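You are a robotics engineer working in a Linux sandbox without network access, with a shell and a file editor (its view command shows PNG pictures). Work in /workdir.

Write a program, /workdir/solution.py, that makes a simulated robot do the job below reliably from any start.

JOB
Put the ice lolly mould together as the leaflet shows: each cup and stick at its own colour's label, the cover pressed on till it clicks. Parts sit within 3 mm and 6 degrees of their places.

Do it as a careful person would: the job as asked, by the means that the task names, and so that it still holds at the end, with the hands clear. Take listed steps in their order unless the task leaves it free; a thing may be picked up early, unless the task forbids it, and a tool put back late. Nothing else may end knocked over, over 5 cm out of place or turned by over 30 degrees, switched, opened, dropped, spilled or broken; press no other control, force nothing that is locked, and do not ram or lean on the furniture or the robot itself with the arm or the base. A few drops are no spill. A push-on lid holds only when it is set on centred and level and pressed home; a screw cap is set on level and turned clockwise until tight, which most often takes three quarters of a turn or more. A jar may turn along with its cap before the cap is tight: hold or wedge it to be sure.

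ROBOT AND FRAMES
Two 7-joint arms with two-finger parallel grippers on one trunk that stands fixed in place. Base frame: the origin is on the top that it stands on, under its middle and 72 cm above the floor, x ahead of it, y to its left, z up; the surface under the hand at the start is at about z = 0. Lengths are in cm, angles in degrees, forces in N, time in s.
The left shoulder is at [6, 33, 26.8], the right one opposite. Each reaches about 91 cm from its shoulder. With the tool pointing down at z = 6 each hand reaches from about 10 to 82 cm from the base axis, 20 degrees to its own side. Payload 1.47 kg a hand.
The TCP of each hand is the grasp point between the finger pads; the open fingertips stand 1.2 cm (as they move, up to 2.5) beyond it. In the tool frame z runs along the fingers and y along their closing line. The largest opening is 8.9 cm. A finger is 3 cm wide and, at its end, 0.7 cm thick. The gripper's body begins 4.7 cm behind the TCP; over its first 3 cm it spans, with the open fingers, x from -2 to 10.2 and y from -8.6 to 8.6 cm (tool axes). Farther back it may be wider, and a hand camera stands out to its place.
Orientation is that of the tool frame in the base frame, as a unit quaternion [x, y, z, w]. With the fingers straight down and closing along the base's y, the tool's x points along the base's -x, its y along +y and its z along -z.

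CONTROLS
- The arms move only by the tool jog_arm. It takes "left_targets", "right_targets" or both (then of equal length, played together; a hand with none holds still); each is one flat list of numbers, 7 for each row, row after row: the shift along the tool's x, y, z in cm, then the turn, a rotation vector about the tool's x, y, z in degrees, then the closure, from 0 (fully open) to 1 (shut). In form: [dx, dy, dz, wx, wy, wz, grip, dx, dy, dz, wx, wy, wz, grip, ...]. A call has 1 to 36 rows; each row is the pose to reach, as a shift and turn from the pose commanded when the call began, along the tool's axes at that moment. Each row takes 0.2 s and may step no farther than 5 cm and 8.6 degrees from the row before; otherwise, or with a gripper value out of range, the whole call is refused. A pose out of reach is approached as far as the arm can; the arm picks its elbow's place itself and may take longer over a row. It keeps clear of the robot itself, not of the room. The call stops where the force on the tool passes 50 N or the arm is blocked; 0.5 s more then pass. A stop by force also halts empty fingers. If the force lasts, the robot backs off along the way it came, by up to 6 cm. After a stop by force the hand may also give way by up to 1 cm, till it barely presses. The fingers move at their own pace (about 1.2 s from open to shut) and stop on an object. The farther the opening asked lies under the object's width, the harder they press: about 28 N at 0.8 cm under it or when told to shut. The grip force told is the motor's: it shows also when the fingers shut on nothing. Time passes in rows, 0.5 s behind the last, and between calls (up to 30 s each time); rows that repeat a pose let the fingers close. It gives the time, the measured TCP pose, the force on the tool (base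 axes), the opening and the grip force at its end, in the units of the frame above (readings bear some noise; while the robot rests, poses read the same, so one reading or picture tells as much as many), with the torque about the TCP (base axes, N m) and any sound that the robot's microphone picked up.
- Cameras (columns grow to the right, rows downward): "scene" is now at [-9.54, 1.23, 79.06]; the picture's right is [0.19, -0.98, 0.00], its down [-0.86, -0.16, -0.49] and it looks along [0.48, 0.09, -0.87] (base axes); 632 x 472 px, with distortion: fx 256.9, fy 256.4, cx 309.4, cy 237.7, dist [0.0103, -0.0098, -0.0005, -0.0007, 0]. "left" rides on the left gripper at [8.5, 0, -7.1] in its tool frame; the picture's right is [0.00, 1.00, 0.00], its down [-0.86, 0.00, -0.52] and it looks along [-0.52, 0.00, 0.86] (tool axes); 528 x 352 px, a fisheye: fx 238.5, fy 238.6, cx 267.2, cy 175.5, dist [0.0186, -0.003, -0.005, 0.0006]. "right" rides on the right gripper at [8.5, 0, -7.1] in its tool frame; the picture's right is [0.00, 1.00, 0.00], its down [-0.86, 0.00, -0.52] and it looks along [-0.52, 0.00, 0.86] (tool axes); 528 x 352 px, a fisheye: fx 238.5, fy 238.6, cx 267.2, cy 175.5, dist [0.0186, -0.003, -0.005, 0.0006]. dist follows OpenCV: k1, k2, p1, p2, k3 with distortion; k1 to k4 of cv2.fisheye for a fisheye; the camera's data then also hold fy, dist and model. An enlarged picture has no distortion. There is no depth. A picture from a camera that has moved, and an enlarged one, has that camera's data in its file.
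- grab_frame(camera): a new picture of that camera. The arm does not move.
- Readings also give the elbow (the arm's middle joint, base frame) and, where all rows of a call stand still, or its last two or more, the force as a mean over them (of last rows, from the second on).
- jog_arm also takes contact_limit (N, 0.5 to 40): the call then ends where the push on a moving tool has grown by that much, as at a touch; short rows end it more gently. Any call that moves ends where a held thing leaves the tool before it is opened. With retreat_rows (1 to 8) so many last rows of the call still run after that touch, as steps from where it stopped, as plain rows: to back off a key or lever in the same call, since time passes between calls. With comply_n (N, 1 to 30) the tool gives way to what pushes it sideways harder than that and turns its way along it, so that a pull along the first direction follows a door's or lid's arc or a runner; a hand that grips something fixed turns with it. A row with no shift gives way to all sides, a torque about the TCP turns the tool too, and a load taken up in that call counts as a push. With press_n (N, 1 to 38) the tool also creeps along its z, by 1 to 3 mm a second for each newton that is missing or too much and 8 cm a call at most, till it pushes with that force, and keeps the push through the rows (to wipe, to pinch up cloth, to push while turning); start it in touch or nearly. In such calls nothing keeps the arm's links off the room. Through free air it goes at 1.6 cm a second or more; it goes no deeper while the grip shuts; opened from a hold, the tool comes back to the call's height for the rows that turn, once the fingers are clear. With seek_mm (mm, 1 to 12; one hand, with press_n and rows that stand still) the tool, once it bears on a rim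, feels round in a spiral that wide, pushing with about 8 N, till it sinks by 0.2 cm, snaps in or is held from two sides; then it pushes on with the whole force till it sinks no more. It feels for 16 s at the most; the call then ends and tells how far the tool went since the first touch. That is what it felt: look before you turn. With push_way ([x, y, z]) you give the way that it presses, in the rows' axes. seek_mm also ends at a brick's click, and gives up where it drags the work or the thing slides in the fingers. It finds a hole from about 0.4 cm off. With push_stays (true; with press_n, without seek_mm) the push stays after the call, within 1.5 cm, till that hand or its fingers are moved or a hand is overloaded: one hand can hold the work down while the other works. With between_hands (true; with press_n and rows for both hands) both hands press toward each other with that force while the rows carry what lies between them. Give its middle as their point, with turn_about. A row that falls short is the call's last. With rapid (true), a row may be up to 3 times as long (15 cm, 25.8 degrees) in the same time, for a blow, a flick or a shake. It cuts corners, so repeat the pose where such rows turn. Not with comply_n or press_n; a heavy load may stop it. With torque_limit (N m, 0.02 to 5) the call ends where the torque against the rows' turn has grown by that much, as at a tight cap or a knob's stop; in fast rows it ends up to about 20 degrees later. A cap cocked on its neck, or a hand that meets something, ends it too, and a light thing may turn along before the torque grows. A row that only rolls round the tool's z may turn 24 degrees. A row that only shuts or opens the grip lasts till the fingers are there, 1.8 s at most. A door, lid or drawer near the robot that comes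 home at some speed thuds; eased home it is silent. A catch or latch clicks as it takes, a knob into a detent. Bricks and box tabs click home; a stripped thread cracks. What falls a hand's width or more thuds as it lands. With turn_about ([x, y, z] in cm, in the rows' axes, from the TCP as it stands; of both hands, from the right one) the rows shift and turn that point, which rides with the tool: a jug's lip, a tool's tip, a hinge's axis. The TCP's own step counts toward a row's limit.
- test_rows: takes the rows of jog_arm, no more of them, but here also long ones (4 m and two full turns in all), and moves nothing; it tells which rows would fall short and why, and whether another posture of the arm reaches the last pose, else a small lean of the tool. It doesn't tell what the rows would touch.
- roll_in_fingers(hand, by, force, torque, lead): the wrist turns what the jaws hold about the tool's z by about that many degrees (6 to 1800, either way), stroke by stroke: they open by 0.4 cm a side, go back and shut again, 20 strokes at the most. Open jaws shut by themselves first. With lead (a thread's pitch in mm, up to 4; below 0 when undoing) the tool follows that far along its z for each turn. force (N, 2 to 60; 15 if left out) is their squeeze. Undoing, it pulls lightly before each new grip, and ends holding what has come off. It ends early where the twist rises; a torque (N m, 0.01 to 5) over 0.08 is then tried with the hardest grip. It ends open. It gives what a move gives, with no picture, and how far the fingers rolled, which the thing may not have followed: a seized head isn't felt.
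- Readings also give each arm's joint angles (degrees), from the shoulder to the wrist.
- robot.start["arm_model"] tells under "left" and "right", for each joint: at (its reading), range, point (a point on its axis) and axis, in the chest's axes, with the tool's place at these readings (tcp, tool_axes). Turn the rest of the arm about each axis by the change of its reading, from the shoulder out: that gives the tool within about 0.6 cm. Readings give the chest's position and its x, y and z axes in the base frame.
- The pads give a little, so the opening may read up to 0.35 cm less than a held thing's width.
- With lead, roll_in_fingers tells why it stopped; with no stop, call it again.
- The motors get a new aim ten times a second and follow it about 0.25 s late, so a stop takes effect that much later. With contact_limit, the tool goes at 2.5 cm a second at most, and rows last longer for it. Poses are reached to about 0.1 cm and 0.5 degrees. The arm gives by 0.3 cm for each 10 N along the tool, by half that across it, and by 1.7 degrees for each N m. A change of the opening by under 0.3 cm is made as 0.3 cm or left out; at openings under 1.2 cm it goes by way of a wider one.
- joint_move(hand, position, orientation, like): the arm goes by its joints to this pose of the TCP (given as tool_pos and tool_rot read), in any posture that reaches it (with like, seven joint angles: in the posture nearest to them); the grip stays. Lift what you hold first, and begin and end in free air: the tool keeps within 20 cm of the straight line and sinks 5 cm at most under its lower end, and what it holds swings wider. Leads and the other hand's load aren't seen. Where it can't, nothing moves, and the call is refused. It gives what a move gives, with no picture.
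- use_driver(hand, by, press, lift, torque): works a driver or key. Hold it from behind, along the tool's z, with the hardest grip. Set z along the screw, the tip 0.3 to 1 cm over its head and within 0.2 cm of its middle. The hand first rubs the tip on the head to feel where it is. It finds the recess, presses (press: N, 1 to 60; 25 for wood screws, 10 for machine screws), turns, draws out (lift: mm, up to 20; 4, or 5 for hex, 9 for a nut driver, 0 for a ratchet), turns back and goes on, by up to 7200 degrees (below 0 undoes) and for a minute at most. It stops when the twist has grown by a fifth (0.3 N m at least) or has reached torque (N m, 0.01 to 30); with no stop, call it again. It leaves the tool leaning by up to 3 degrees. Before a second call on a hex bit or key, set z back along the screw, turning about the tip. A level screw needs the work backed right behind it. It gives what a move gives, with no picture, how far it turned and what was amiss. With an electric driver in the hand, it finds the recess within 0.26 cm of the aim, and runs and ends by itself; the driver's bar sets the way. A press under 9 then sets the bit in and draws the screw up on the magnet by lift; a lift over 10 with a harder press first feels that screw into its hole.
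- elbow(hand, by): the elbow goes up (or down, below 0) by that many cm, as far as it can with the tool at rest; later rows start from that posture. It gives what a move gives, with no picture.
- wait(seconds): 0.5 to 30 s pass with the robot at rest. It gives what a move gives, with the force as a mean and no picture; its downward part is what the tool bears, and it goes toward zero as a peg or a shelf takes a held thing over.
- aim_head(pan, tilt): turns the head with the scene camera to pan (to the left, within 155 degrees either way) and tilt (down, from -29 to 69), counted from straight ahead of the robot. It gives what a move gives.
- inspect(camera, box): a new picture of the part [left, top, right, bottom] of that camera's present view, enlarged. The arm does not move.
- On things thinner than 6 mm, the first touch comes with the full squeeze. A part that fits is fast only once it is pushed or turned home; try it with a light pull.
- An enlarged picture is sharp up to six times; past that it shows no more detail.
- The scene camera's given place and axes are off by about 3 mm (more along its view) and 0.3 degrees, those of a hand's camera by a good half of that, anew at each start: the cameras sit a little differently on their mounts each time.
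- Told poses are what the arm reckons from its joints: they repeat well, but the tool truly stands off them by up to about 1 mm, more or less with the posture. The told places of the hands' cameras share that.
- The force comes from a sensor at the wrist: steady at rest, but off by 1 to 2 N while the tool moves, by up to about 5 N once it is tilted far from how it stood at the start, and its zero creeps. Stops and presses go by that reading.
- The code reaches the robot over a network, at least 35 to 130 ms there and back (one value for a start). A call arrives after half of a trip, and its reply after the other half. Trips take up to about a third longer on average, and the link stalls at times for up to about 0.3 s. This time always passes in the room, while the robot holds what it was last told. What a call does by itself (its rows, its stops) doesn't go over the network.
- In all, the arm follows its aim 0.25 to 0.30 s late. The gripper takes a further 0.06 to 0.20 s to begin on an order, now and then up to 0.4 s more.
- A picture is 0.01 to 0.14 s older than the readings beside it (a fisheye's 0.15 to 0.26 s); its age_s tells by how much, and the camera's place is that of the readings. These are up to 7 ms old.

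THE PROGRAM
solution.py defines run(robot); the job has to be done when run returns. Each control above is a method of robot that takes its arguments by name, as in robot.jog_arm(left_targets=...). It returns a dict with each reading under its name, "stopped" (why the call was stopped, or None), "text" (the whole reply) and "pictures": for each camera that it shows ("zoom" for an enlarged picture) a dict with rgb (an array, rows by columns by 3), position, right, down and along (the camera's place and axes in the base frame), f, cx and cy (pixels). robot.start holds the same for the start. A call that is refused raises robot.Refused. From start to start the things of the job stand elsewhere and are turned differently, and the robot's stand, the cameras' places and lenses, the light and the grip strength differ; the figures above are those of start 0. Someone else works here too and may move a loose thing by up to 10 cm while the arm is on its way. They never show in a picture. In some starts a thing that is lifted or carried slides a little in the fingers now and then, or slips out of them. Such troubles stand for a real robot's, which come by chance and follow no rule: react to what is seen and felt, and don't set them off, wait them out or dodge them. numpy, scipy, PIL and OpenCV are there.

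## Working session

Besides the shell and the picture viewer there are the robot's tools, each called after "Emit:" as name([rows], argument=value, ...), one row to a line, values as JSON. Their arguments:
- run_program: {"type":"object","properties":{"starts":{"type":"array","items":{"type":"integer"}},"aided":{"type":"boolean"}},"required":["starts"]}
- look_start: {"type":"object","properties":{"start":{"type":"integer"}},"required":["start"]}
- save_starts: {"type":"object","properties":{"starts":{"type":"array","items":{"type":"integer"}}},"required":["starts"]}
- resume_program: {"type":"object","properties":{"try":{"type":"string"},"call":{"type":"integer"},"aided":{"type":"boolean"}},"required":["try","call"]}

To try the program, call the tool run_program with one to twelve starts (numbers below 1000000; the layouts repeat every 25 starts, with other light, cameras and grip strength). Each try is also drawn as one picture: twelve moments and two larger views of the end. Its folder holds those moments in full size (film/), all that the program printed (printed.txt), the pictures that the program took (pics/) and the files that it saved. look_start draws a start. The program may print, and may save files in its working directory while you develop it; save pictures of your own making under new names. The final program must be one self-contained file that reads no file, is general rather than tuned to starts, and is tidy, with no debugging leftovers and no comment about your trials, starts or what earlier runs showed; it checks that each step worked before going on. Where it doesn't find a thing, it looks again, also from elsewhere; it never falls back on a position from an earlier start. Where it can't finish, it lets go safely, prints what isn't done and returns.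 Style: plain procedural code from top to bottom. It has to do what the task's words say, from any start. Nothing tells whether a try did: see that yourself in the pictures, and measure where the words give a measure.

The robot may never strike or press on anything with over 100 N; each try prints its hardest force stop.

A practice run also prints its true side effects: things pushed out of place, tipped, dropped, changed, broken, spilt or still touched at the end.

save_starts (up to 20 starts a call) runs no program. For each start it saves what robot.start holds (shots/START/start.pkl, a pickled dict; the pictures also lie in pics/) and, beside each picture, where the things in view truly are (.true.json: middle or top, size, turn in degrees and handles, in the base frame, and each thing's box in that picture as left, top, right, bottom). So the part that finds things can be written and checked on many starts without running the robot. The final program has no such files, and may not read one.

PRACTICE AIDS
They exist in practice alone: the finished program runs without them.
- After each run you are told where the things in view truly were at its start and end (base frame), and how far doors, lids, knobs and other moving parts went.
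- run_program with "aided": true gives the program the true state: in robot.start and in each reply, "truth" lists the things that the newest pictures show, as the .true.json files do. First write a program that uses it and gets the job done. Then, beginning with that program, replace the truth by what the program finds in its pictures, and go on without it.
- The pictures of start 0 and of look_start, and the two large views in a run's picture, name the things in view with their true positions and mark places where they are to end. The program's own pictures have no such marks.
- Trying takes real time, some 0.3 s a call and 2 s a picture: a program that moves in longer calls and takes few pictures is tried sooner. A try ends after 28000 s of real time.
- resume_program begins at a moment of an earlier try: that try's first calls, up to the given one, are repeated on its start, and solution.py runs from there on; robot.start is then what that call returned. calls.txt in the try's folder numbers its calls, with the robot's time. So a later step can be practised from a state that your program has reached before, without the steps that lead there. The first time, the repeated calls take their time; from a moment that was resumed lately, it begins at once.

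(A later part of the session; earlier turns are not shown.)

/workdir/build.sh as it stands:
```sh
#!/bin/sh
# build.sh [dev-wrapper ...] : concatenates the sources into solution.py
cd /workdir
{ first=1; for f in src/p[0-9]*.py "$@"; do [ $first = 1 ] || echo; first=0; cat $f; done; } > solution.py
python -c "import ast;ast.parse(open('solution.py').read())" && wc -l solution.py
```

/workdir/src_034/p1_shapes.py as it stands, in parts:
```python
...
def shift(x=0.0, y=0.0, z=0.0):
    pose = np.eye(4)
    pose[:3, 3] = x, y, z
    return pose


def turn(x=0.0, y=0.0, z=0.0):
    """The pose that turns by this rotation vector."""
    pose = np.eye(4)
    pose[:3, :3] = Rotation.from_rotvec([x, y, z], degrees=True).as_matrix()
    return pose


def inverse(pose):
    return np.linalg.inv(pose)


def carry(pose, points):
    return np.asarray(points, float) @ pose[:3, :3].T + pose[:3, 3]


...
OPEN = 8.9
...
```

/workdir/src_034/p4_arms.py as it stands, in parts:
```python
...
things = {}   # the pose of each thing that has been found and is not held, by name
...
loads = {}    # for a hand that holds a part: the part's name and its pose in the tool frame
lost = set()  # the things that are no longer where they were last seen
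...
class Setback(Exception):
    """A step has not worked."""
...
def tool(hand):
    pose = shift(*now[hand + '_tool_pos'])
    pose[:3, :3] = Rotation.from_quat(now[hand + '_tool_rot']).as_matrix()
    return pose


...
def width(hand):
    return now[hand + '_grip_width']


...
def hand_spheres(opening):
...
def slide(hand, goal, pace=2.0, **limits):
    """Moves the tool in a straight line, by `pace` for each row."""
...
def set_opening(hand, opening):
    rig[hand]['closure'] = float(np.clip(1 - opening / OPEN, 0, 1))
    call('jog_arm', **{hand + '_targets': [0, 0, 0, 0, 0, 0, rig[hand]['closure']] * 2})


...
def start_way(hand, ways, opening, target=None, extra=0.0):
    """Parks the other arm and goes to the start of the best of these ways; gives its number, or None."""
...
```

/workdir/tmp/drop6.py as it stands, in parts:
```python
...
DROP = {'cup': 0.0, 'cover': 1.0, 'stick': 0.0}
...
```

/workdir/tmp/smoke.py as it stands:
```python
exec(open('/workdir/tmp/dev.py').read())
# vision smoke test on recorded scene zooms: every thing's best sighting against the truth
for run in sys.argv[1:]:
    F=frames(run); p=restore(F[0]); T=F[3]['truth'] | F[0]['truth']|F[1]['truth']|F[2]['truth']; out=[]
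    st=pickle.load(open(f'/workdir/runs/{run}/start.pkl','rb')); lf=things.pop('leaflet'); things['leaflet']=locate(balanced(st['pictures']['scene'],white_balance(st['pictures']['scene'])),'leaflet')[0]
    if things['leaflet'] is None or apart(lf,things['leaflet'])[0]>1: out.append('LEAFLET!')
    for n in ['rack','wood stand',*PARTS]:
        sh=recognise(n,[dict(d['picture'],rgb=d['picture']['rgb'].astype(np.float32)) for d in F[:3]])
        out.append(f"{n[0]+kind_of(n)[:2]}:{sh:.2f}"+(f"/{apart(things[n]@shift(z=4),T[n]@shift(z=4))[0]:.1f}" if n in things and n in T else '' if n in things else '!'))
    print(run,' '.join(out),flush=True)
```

Emit:
run_program(starts=[202,223,210,217,226,243], aided=true)

```text
start 202: the program ran to its end; ended at 388 s after 206 calls; force stops 0; side effects: lolly cover was dropped, not set down; picture: runs/043_start202/film.png
truly, at the start (base frame, cm): ice lolly rack middle [44.8, 11.4, 4.7], turned -85.0 degrees; orange lolly cup middle [16.3, 24.8, 3.8], turned -80.0 degrees; orange lolly stick middle [44.8, -23.2, 5.2], turned -104.0 degrees; green lolly cup middle [38.4, 28.6, 3.8], turned 98.0 degrees; green lolly stick middle [33.6, -9.3, 1.6], turned 100.0 degrees; purple lolly cup middle [24.3, 25.4, 3.8], turned 32.0 degrees; purple lolly stick middle [43.6, -28.1, 5.2], turned -104.0 degrees; yellow lolly cup middle [54.6, 34.5, 3.8], turned -114.0 degrees; yellow lolly stick middle [46.1, -18.4, 5.2], turned -104.0 degrees; lolly mould cover middle [19.8, 6.7, 1.0], turned -64.0 degrees; wooden drying stand middle [45.5, -20.8, 2.9], turned -104.0 degrees; leaflet middle [64.4, 5.5, 13.3], turned -90.0 degrees
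truly, at the end (base frame, cm): ice lolly rack middle [45.0, 11.1, 4.7], turned -85.0 degrees; orange lolly cup middle [44.5, 18.0, 4.6], turned -85.0 degrees; orange lolly stick middle [44.8, -23.2, 5.2], turned -104.0 degrees; green lolly cup middle [44.8, 13.4, 4.6], turned 95.0 degrees; green lolly stick middle [34.2, -10.7, 1.6], turned 89.0 degrees; purple lolly cup middle [45.2, 8.8, 4.6], turned 94.0 degrees; purple lolly stick middle [43.6, -28.1, 5.2], turned -104.0 degrees; yellow lolly cup middle [45.5, 4.2, 4.6], turned -85.0 degrees; yellow lolly stick middle [46.1, -18.4, 5.2], turned -104.0 degrees; lolly mould cover middle [45.0, 11.1, 8.0], turned 95.0 degrees
[106] Trying again: TEST DROP of the cover at u=0.0.
[126] Trying again: TEST DROP of the cover at u=0.0.
[164] Trying again: TEST DROP of the cover at u=0.0.
[206] mounted 5 pictures 51 real 556 sim 387.9

start 223: the program ran to its end; ended at 594 s after 293 calls; force stops 0; side effects: none; picture: runs/043_start223/film.png
truly, at the start (base frame, cm): ice lolly rack middle [39.9, 18.0, 4.7], turned -92.0 degrees; orange lolly cup middle [27.4, 40.8, 3.8], turned -75.0 degrees; orange lolly stick middle [39.1, -11.9, 5.2], turned -82.0 degrees; green lolly cup middle [49.5, 24.8, 3.8], turned -21.0 degrees; green lolly stick middle [37.8, -2.0, 5.2], turned -82.0 degrees; purple lolly cup middle [24.7, 30.9, 3.8], turned 91.0 degrees; purple lolly stick middle [33.5, -28.5, 1.6], turned 38.0 degrees; yellow lolly cup middle [48.7, 46.7, 3.8], turned 12.0 degrees; yellow lolly stick middle [38.4, -6.9, 5.2], turned -82.0 degrees; lolly mould cover middle [19.8, 14.2, 1.0], turned -110.0 degrees; wooden drying stand middle [38.8, -9.4, 2.9], turned -82.0 degrees;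 leaflet middle [63.9, 17.0, 13.3], turned -90.0 degrees
truly, at the end (base frame, cm): ice lolly rack middle [40.2, 17.9, 4.7], turned -92.0 degrees; orange lolly cup middle [40.5, 24.7, 4.6], turned -92.0 degrees; orange lolly stick middle [39.1, -11.9, 5.2], turned -82.0 degrees; green lolly cup middle [40.3, 20.2, 4.6], turned -92.0 degrees; green lolly stick middle [37.8, -2.0, 5.2], turned -82.0 degrees; purple lolly cup middle [40.1, 15.6, 4.6], turned 88.0 degrees; purple lolly stick middle [33.5, -28.5, 1.6], turned 38.0 degrees; yellow lolly cup middle [39.9, 11.0, 4.6], turned -92.0 degrees; yellow lolly stick middle [38.4, -6.9, 5.2], turned -82.0 degrees; lolly mould cover middle [40.2, 17.9, 8.0], turned -92.0 degrees
[115] Trying again: TEST DROP of the cover at u=0.0.
[160] Trying again: TEST DROP of the cover at u=0.4.
[180] Trying again: there was no room to grip the cover.
[228] Trying again: the cover has to be gripped anew to reach its place.
[293] mounted 5 pictures 59 real 860 sim 593.9

start 210: the program ran to its end; ended at 416 s after 213 calls; force stops 0; side effects: lolly cover was dropped, not set down; picture: runs/043_start210/film.png
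truly, at the start (base frame, cm): ice lolly rack middle [42.2, 20.6, 4.7], turned -92.0 degrees; orange lolly cup middle [31.3, 49.3, 3.8], turned 110.0 degrees; orange lolly stick middle [44.1, -16.9, 5.2], turned -64.0 degrees; green lolly cup middle [44.0, 39.2, 3.8], turned 48.0 degrees; green lolly stick middle [39.8, -7.9, 5.2], turned -64.0 degrees; purple lolly cup middle [29.1, 30.5, 3.8], turned -83.0 degrees; purple lolly stick middle [46.3, -21.4, 5.2], turned -64.0 degrees; yellow lolly cup middle [44.8, 55.0, 3.8], turned 126.0 degrees; yellow lolly stick middle [41.9, -12.4, 5.2], turned -64.0 degrees; lolly mould cover middle [19.3, 17.5, 1.0], turned 146.0 degrees; leaflet middle [61.6, 24.5, 13.3], turned -84.0 degrees; wooden drying stand middle [43.0, -14.7, 2.9], turned -64.0 degrees
truly, at the end (base frame, cm): ice lolly rack middle [42.7, 20.0, 4.7], turned -92.0 degrees; orange lolly cup middle [42.9, 26.9, 4.6], turned 88.0 degrees; orange lolly stick middle [44.1, -16.9, 5.2], turned -64.0 degrees; green lolly cup middle [42.7, 22.3, 4.6], turned 88.0 degrees; green lolly stick middle [39.8, -7.9, 5.2], turned -64.0 degrees; purple lolly cup middle [42.6, 17.7, 4.6], turned -92.0 degrees; purple lolly stick middle [46.3, -21.4, 5.2], turned -64.0 degrees; yellow lolly cup middle [42.4, 13.1, 4.6], turned 88.0 degrees; yellow lolly stick middle [41.9, -12.4, 5.2], turned -64.0 degrees; lolly mould cover middle [42.7, 20.0, 8.0], turned 88.0 degrees
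[107] Trying again: TEST DROP of the cover at u=0.4.
[151] Trying again: TEST DROP of the cover at u=0.3.
[175] Trying again: TEST DROP of the cover at u=0.2.
[213] mounted 5 pictures 52 real 622 sim 415.7

start 217: the program ran to its end; ended at 657 s after 332 calls; force stops 0; side effects: none; picture: runs/043_start217/film.png
truly, at the start (base frame, cm): ice lolly rack middle [35.1, 8.9, 4.7], turned -90.0 degrees; orange lolly cup middle [46.0, 45.0, 3.8], turned 121.0 degrees; orange lolly stick middle [41.8, -22.6, 5.2], turned -74.0 degrees; green lolly cup middle [46.2, 25.0, 3.8], turned 151.0 degrees; green lolly stick middle [39.1, -13.0, 5.2], turned -74.0 degrees; purple lolly cup middle [28.3, 31.1, 3.8], turned -162.0 degrees; purple lolly stick middle [53.6, -35.3, 1.6], turned -3.0 degrees; yellow lolly cup middle [52.0, 33.8, 3.8], turned 104.0 degrees; yellow lolly stick middle [40.5, -17.8, 5.2], turned -74.0 degrees; lolly mould cover middle [19.8, 10.4, 1.0], turned 56.0 degrees; wooden drying stand middle [41.2, -20.2, 2.9], turned -74.0 degrees; leaflet middle [64.4, 5.5, 13.3], turned -89.0 degrees
truly, at the end (base frame, cm): ice lolly rack middle [36.2, 8.9, 4.7], turned -88.0 degrees; orange lolly cup middle [36.0, 15.8, 4.6], turned -88.0 degrees; orange lolly stick middle [41.8, -22.6, 5.2], turned -73.0 degrees; green lolly cup middle [36.1, 11.2, 4.6], turned 92.0 degrees; green lolly stick middle [39.0, -13.0, 5.2], turned -73.0 degrees; purple lolly cup middle [36.3, 6.6, 4.6], turned 92.0 degrees; purple lolly stick middle [53.6, -35.3, 1.6], turned -3.0 degrees; yellow lolly cup middle [36.5, 2.1, 4.6], turned 92.0 degrees; yellow lolly stick middle [40.4, -17.8, 5.2], turned -73.0 degrees; lolly mould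 cover middle [36.2, 8.9, 8.0], turned -88.0 degrees
[41] Trying again: the purple cup has slipped out of the fingers.
[124] Trying again: the orange cup has slipped out of the fingers.
[151] Trying again: the orange cup has to be gripped anew to pass it on.
[210] Trying again: TEST DROP of the cover at u=0.4.
[250] Trying again: TEST DROP of the cover at u=0.2.
[271] Trying again: TEST DROP of the cover at u=0.0.
[332] mounted 5 pictures 69 real 885 sim 656.5

start 226: the program ran to its end; ended at 447 s after 224 calls; force stops 0; side effects: lolly cover was dropped, not set down; picture: runs/043_start226/film.png
truly, at the start (base frame, cm): ice lolly rack middle [38.1, 9.7, 4.7], turned 87.0 degrees; orange lolly cup middle [35.3, 41.9, 3.8], turned 11.0 degrees; orange lolly stick middle [37.5, -18.1, 5.2], turned -83.0 degrees; green lolly cup middle [43.6, 28.3, 3.8], turned 158.0 degrees; green lolly stick middle [36.2, -8.1, 5.2], turned -83.0 degrees; purple lolly cup middle [26.0, 26.4, 3.8], turned -37.0 degrees; purple lolly stick middle [50.5, -33.7, 1.6], turned 53.0 degrees; yellow lolly cup middle [39.4, 52.9, 3.8], turned -43.0 degrees; yellow lolly stick middle [36.8, -13.1, 5.2], turned -83.0 degrees; lolly mould cover middle [19.7, 9.5, 1.0], turned 110.0 degrees; leaflet middle [62.3, 11.4, 13.3], turned -91.0 degrees; wooden drying stand middle [37.2, -15.6, 2.9], turned -83.0 degrees
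truly, at the end (base frame, cm): ice lolly rack middle [38.2, 9.3, 4.7], turned 88.0 degrees; orange lolly cup middle [37.8, 2.4, 4.6], turned -92.0 degrees; orange lolly stick middle [37.5, -18.1, 5.2], turned -83.0 degrees; green lolly cup middle [38.1, 7.0, 4.6], turned 87.0 degrees; green lolly stick middle [36.2, -8.1, 5.2], turned -83.0 degrees; purple lolly cup middle [38.3, 11.6, 4.6], turned -92.0 degrees; purple lolly stick middle [50.5, -33.7, 1.6], turned 53.0 degrees; yellow lolly cup middle [38.5, 16.2, 4.6], turned -92.0 degrees; yellow lolly stick middle [36.8, -13.1, 5.2], turned -83.0 degrees; lolly mould cover middle [38.2, 9.3, 8.0], turned -92.0 degrees
[111] Trying again: TEST DROP of the cover at u=0.0.
[132] Trying again: TEST DROP of the cover at u=0.2.
[153] Trying again: TEST DROP of the cover at u=0.1.
[224] mounted 5 pictures 52 real 652 sim 446.7

start 243: the program ran to its end; ended at 503 s after 250 calls; force stops 0; side effects: lolly cover was dropped, not set down; picture: runs/043_start243/film.png
truly, at the start (base frame, cm): ice lolly rack middle [41.0, 14.7, 4.7], turned 90.0 degrees; orange lolly cup middle [23.3, 47.0, 3.8], turned 139.0 degrees; orange lolly stick middle [41.3, -13.8, 5.2], turned -83.0 degrees; green lolly cup middle [30.2, 29.3, 3.8], turned -141.0 degrees; green lolly stick middle [40.0, -3.9, 5.2], turned -83.0 degrees; purple lolly cup middle [22.7, 37.6, 3.8], turned -5.0 degrees; purple lolly stick middle [41.9, -18.8, 5.2], turned -83.0 degrees; yellow lolly cup middle [38.3, 43.8, 3.8], turned -109.0 degrees; yellow lolly stick middle [40.6, -8.8, 5.2], turned -83.0 degrees; lolly mould cover middle [19.2, 11.8, 1.0], turned -49.0 degrees; wooden drying stand middle [40.9, -11.3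, 2.9], turned -83.0 degrees; leaflet middle [58.3, 8.3, 13.3], turned -90.0 degrees
truly, at the end (base frame, cm): ice lolly rack middle [41.9, 14.6, 4.7], turned 88.0 degrees; orange lolly cup middle [41.6, 7.8, 4.6], turned 88.0 degrees; orange lolly stick middle [41.3, -13.8, 5.2], turned -83.0 degrees; green lolly cup middle [41.8, 12.4, 4.6], turned -92.0 degrees; green lolly stick middle [40.0, -3.9, 5.2], turned -83.0 degrees; purple lolly cup middle [41.9, 17.0, 4.6], turned 87.0 degrees; purple lolly stick middle [41.9, -18.8, 5.2], turned -83.0 degrees; yellow lolly cup middle [42.2, 21.6, 4.6], turned -92.0 degrees; yellow lolly stick middle [40.6, -8.8, 5.2], turned -83.0 degrees; lolly mould cover middle [41.9, 14.6, 8.0], turned -92.0 degrees
[129] Trying again: TEST DROP of the cover at u=0.2.
[150] Trying again: TEST DROP of the cover at u=0.3.
[174] Trying again: TEST DROP of the cover at u=0.1.
[189] Trying again: the cover or a thing near it has been moved.
[205] Trying again: the cover has turned in the fingers.
[210] Trying again: the cover has to be gripped anew to pass it on.
[250] mounted 5 pictures 69 real 699 sim 503.4
```

```bash
cd /workdir; ./build.sh; for r in runs/043_*; do echo "== $r"; awk '/TEST DROP/{n=0; printf "drop: "; f=1} f&&/locate cover|ASKEW cover/&&/share 0.[6-9]|share 1/&&n<3{n++; match($0,/tilt [0-9.]+\) share [0-9.]+/); a=substr($0,RSTART,RLENGTH); match($0,/truetilt [0-9]+/); printf "%s %s %s | ", $1, a, substr($0,RSTART,RLENGTH)} f&&/^--- pick_up/{print ""; f=0}' $r/log.txt; done | cut -c1-200; md5sum solution.py; awk 'length>124' solution.py | wc -l; python -m pyflakes solution.py 2>/dev/null | head; export OMP_NUM_THREADS=1; python tmp/smoke.py 029_start303 | tail -1; python tmp/fake.py 8 | cut -c1-200; rm -rf src_043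; cp -r src src_043
```

```text
1779 solution.py
== runs/043_start202
drop: locate tilt 0.0) share 0.89 truetilt 0 | locate tilt 0.0) share 0.88 truetilt 0 | 
drop: locate tilt 180.0) share 0.94 truetilt 180 | locate tilt 180.0) share 0.96 truetilt 180 | 
drop: locate tilt 74.6) share 0.73 truetilt 16 | locate tilt 74.6) share 0.74 truetilt 16 | locate tilt 0.0) share 0.78 truetilt 16 | 
== runs/043_start210
drop: locate tilt 180.0) share 0.96 truetilt 178 | locate tilt 180.0) share 0.91 truetilt 178 | 
drop: locate tilt 0.0) share 0.83 truetilt 0 | locate tilt 0.0) share 0.86 truetilt 0 | locate tilt 0.0) share 0.96 truetilt 0 | 
drop: locate tilt 0.0) share 0.86 truetilt 0 | locate tilt 0.0) share 0.87 truetilt 0 | locate tilt 0.0) share 0.95 truetilt 0 | 
== runs/043_start217
drop: locate tilt 180.0) share 0.87 truetilt 175 | locate tilt 180.0) share 0.88 truetilt 175 | 
drop: locate tilt 0.0) share 0.90 truetilt 1 | 
drop: locate tilt 180.0) share 0.93  | locate tilt 180.0) share 0.96  | locate tilt 0.0) share 0.61  | 
== runs/043_start223
drop: locate tilt 180.0) share 0.99 truetilt 180 | 
drop: locate tilt 0.0) share 0.62 truetilt 174 | locate tilt 180.0) share 0.92 truetilt 174 | ASKEW tilt 175.1) share 0.99 truetilt 174 | 
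== runs/043_start226
drop: locate tilt 0.0) share 0.91 truetilt 0 | locate tilt 0.0) share 0.88 truetilt 0 | 
drop: locate tilt 0.0) share 0.87 truetilt 0 | locate tilt 0.0) share 0.88 truetilt 0 | 
drop: locate tilt 180.0) share 0.95 truetilt 178 | locate tilt 180.0) share 0.93 truetilt 178 | locate tilt 180.0) share 0.94 truetilt 178 | 
== runs/043_start243
drop: locate tilt 0.0) share 0.90 truetilt 0 | locate tilt 0.0) share 0.82 truetilt 0 | 
drop: locate tilt 0.0) share 0.85 truetilt 0 | locate tilt 0.0) share 0.81 truetilt 0 | locate tilt 0.0) share 0.97 truetilt 0 | 
drop: locate tilt 0.0) share 0.60 truetilt 1 | locate tilt 0.0) share 0.73 truetilt 1 | locate tilt 0.0) share 0.68 truetilt 1 | 
24ee4621da4afa14d05e3d89c54012aa  solution.py
0
029_start303 rra:0.90/0.6 wst:0.65 ycu:1.00/1.0 pcu:0.99/0.7 gcu:0.96/0.6 ocu:1.00/1.0 cco:0.83/0.4 yst:1.00/0.7 pst:1.00/0.5 gst:1.00/0.5 ost:0.98/0.6
Trying again: the green stick has to be gripped anew to pass it on.
   long route right 6
8 yC:l0 pC:l0 gC:l0 oC:l0 cover:r0 yS:l0 pS:l0 gS:l0/2.2 gS:l0/1.3 gS:r4[[-0.2 -1.   0.2]] oS:l0 155 45
```

```bash
cd /workdir; cat > tmp/drop7.py <<'E'

# ================= drop test: the cover is let go rolled on its side =================
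_dropped = []; _put_in = put_in
def put_in(hand):
    name, held = loads[hand]
    rnd = _S.setdefault('rnd', np.random.default_rng(int(abs(things['rack'][0, 3]) * 1e4)))
    if len(_dropped) < 3:
        _dropped.append(name)
        here = tool(hand) @ held; roll = rnd.uniform(55, 75); ways = []
        for yaw in range(0, 360, 30):
            for s in (-1, 1):
                g = shift(22, here[1, 3], 0) @ turn(z=yaw) @ turn(x=s * roll) @ inverse(held)
                b = hand_spheres(OPEN); low = (carry(g, b[:, :3])[:, 2] - b[:, 3]).min()
                g = shift(z=1.0 - low) @ g; ways.append([shift(z=10) @ g, shift(z=5) @ g, g])
        best = start_way(hand, ways, OPEN)
        if best is not None:
            slide(hand, ways[best][2], 0.5, contact_limit=3)
            del loads[hand]; things[name] = shift(*(tool(hand) @ held)[:2, 3]); lost.add(name)
            set_opening(hand, width(hand) + 1.5); slide(hand, shift(z=2) @ tool(hand) @ shift(z=-4))
            raise Setback(f'TEST DROP of the {name} roll {roll:.0f}')
    return _put_in(hand)
_mount3 = mount
def mount(name):
    if name == 'cover': _mount3(name)
E
./build.sh tmp/wrap.py tmp/drop7.py
```

```text
1892 solution.py
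```

Emit:
run_program(starts=[201,218,211], aided=true)

```text
start 201: the program ran to its end; ended at 303 s after 144 calls; force stops 0; side effects: none; picture: runs/044_start201/film.png
truly, at the start (base frame, cm): ice lolly rack middle [38.1, 9.7, 4.7], turned 87.0 degrees; orange lolly cup middle [35.3, 41.9, 3.8], turned 11.0 degrees; orange lolly stick middle [37.5, -18.0, 5.2], turned -83.0 degrees; green lolly cup middle [43.5, 28.3, 3.8], turned 158.0 degrees; green lolly stick middle [36.2, -8.1, 5.2], turned -83.0 degrees; purple lolly cup middle [26.0, 26.4, 3.8], turned -37.0 degrees; purple lolly stick middle [50.5, -33.7, 1.6], turned 53.0 degrees; yellow lolly cup middle [39.4, 52.9, 3.8], turned -42.0 degrees; yellow lolly stick middle [36.8, -13.1, 5.2], turned -83.0 degrees; lolly mould cover middle [19.7, 9.5, 1.0], turned 110.0 degrees; leaflet middle [62.2, 11.5, 13.3], turned -91.0 degrees; wooden drying stand middle [37.2, -15.6, 2.9], turned -83.0 degrees
truly, at the end (base frame, cm): ice lolly rack middle [38.2, 9.6, 4.7], turned 87.0 degrees; orange lolly cup middle [35.3, 41.9, 3.8], turned 11.0 degrees; orange lolly stick middle [37.5, -18.0, 5.2], turned -83.0 degrees; green lolly cup middle [43.5, 28.3, 3.8], turned 158.0 degrees; green lolly stick middle [36.2, -8.1, 5.2], turned -83.0 degrees; purple lolly cup middle [26.0, 26.4, 3.8], turned -37.0 degrees; purple lolly stick middle [50.5, -33.7, 1.6], turned 53.0 degrees; yellow lolly cup middle [39.4, 52.9, 3.8], turned -42.0 degrees; yellow lolly stick middle [36.8, -13.1, 5.2], turned -83.0 degrees; lolly mould cover middle [38.2, 9.6, 8.0], turned -93.0 degrees
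[32] Trying again: TEST DROP of the cover roll 61.
[55] Trying again: TEST DROP of the cover roll 72.
[84] Trying again: TEST DROP of the cover roll 68.
[144] mounted 1 pictures 30 real 375 sim 302.8

start 218: the program ran to its end; ended at 285 s after 139 calls; force stops 0; side effects: none; picture: runs/044_start218/film.png
truly, at the start (base frame, cm): ice lolly rack middle [41.0, 14.7, 4.7], turned 90.0 degrees; orange lolly cup middle [23.2, 47.1, 3.8], turned 139.0 degrees; orange lolly stick middle [41.3, -13.8, 5.2], turned -83.0 degrees; green lolly cup middle [30.2, 29.3, 3.8], turned -141.0 degrees; green lolly stick middle [40.0, -3.9, 5.2], turned -83.0 degrees; purple lolly cup middle [22.7, 37.6, 3.8], turned -4.0 degrees; purple lolly stick middle [41.9, -18.7, 5.2], turned -83.0 degrees; yellow lolly cup middle [38.3, 43.9, 3.8], turned -109.0 degrees; yellow lolly stick middle [40.6, -8.8, 5.2], turned -83.0 degrees; lolly mould cover middle [19.2, 11.8, 1.0], turned -49.0 degrees; leaflet middle [58.3, 8.3, 13.3], turned -90.0 degrees; wooden drying stand middle [40.9, -11.3, 2.9], turned -83.0 degrees
truly, at the end (base frame, cm): ice lolly rack middle [41.1, 14.6, 4.7], turned 90.0 degrees; orange lolly cup middle [23.2, 47.1, 3.8], turned 139.0 degrees; orange lolly stick middle [41.3, -13.8, 5.2], turned -83.0 degrees; green lolly cup middle [30.2, 29.3, 3.8], turned -141.0 degrees; green lolly stick middle [40.0, -3.9, 5.2], turned -83.0 degrees; purple lolly cup middle [22.7, 37.6, 3.8], turned -4.0 degrees; purple lolly stick middle [41.9, -18.7, 5.2], turned -83.0 degrees; yellow lolly cup middle [38.3, 43.9, 3.8], turned -109.0 degrees; yellow lolly stick middle [40.6, -8.8, 5.2], turned -83.0 degrees; lolly mould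 cover middle [41.1, 14.6, 8.0], turned 90.0 degrees
[31] Trying again: TEST DROP of the cover roll 59.
[54] Trying again: TEST DROP of the cover roll 69.
[79] Trying again: TEST DROP of the cover roll 64.
[139] mounted 1 pictures 29 real 346 sim 284.8

start 211: the program ran to its end; ended at 349 s after 164 calls; force stops 0; side effects: none; picture: runs/044_start211/film.png
truly, at the start (base frame, cm): ice lolly rack middle [42.1, 14.8, 4.7], turned 123.0 degrees; orange lolly cup middle [25.8, 33.5, 3.8], turned 148.0 degrees; orange lolly stick middle [42.0, -13.2, 5.2], turned -107.0 degrees; green lolly cup middle [47.2, 38.4, 3.8], turned -77.0 degrees; green lolly stick middle [45.0, -3.7, 5.2], turned -107.0 degrees; purple lolly cup middle [36.7, 36.1, 3.8], turned -174.0 degrees; purple lolly stick middle [53.9, -28.8, 1.6], turned 50.0 degrees; yellow lolly cup middle [32.0, 61.1, 3.8], turned -71.0 degrees; yellow lolly stick middle [43.5, -8.4, 5.2], turned -107.0 degrees; lolly mould cover middle [23.8, 9.9, 1.0], turned -98.0 degrees; wooden drying stand middle [42.7, -10.8, 2.9], turned -107.0 degrees; leaflet middle [63.9, 17.0, 13.3], turned -90.0 degrees
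truly, at the end (base frame, cm): ice lolly rack middle [42.2, 14.9, 4.7], turned 123.0 degrees; orange lolly cup middle [25.8, 33.5, 3.8], turned 148.0 degrees; orange lolly stick middle [42.0, -13.2, 5.2], turned -107.0 degrees; green lolly cup middle [47.2, 38.4, 3.8], turned -77.0 degrees; green lolly stick middle [45.0, -3.7, 5.2], turned -107.0 degrees; purple lolly cup middle [36.7, 36.1, 3.8], turned -174.0 degrees; purple lolly stick middle [53.9, -28.8, 1.6], turned 50.0 degrees; yellow lolly cup middle [32.0, 61.1, 3.8], turned -71.0 degrees; yellow lolly stick middle [43.5, -8.4, 5.2], turned -107.0 degrees; lolly mould cover middle [42.2, 14.9, 8.0], turned 123.0 degrees
[27] Trying again: the cover has slipped out of the fingers.
[56] Trying again: TEST DROP of the cover roll 70.
[90] Trying again: TEST DROP of the cover roll 73.
[122] Trying again: TEST DROP of the cover roll 68.
[164] mounted 1 pictures 35 real 418 sim 348.7
```

```bash
cd /workdir; ./build.sh; for r in runs/044_*; do echo "== $r"; awk '/Trying again/{n=0; printf "drop: "; f=1} f&&/locate cover|ASKEW cover/&&/share 0.[6-9]|share 1/&&n<3{n++; match($0,/tilt [0-9.]+\) share [0-9.]+/); a=substr($0,RSTART,RLENGTH); match($0,/truetilt [0-9]+/); printf "%s %s | ", a, substr($0,RSTART,RLENGTH)} f&&/^--- pick_up/{print ""; f=0}' $r/log.txt; done | cut -c1-200; md5sum solution.py; cat tmp/ends.py | head -30
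```

```text
1779 solution.py
== runs/044_start201
drop: tilt 0.0) share 0.84 truetilt 0 | tilt 0.0) share 0.85 truetilt 0 | tilt 0.0) share 0.84 truetilt 0 | 
drop: tilt 0.0) share 0.84 truetilt 1 | tilt 0.0) share 0.85 truetilt 1 | tilt 0.0) share 0.80 truetilt 1 | 
drop: tilt 74.6) share 0.87 truetilt 74 | tilt 74.6) share 0.83 truetilt 74 | 
== runs/044_start211
drop: tilt 0.0) share 0.86 truetilt 0 | tilt 0.0) share 0.83 truetilt 0 | tilt 0.0) share 0.80 truetilt 0 | 
drop: tilt 0.0) share 0.85 truetilt 0 | tilt 0.0) share 0.82 truetilt 0 | tilt 0.0) share 0.60 truetilt 0 | 
drop: tilt 0.0) share 0.85 truetilt 0 | tilt 0.0) share 0.83 truetilt 0 | tilt 74.6) share 0.64 truetilt 0 | 
drop: tilt 0.0) share 0.88 truetilt 0 | tilt 0.0) share 0.82 truetilt 0 | tilt 0.0) share 1.00 truetilt 0 | 
== runs/044_start218
drop: tilt 0.0) share 0.77 truetilt 0 | tilt 0.0) share 0.83 truetilt 0 | tilt 0.0) share 0.82 truetilt 0 | 
drop: tilt 0.0) share 0.88 truetilt 0 | tilt 0.0) share 0.64 truetilt 0 | 
drop: tilt 74.6) share 0.85 truetilt 74 | tilt 74.6) share 0.88 truetilt 74 | tilt 74.6) share 0.88 truetilt 74 | 
24ee4621da4afa14d05e3d89c54012aa  solution.py
import numpy as np,sys
# per line: start; rack x y yaw; then x y yaw of orange cup, stick, green cup, stick, purple cup, stick, yellow cup, stick, cover
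for l in open(sys.argv[1]):
    v=[float(x) for x in l.split()]
    if not v: continue
    s=int(v[0]); r=v[1:4]; P=np.array(v[4:]).reshape(9,3)
    a=np.radians(r[2]); ax=np.array([np.cos(a),np.sin(a)])
    h=np.array([-6.9,-6.9,-2.3,-2.3,2.3,2.3,6.9,6.9,0])
    d=np.linalg.norm(P[:,:2]-(np.array(r[:2])+h[:,None]*ax),axis=1)
    t=np.abs((P[:,2]-r[2]+90)%180-90)
    print(s,'max off %.1f mm'%(10*d.max()),'max turn %.0f deg'%t.max(), (10*d).round(1))
```

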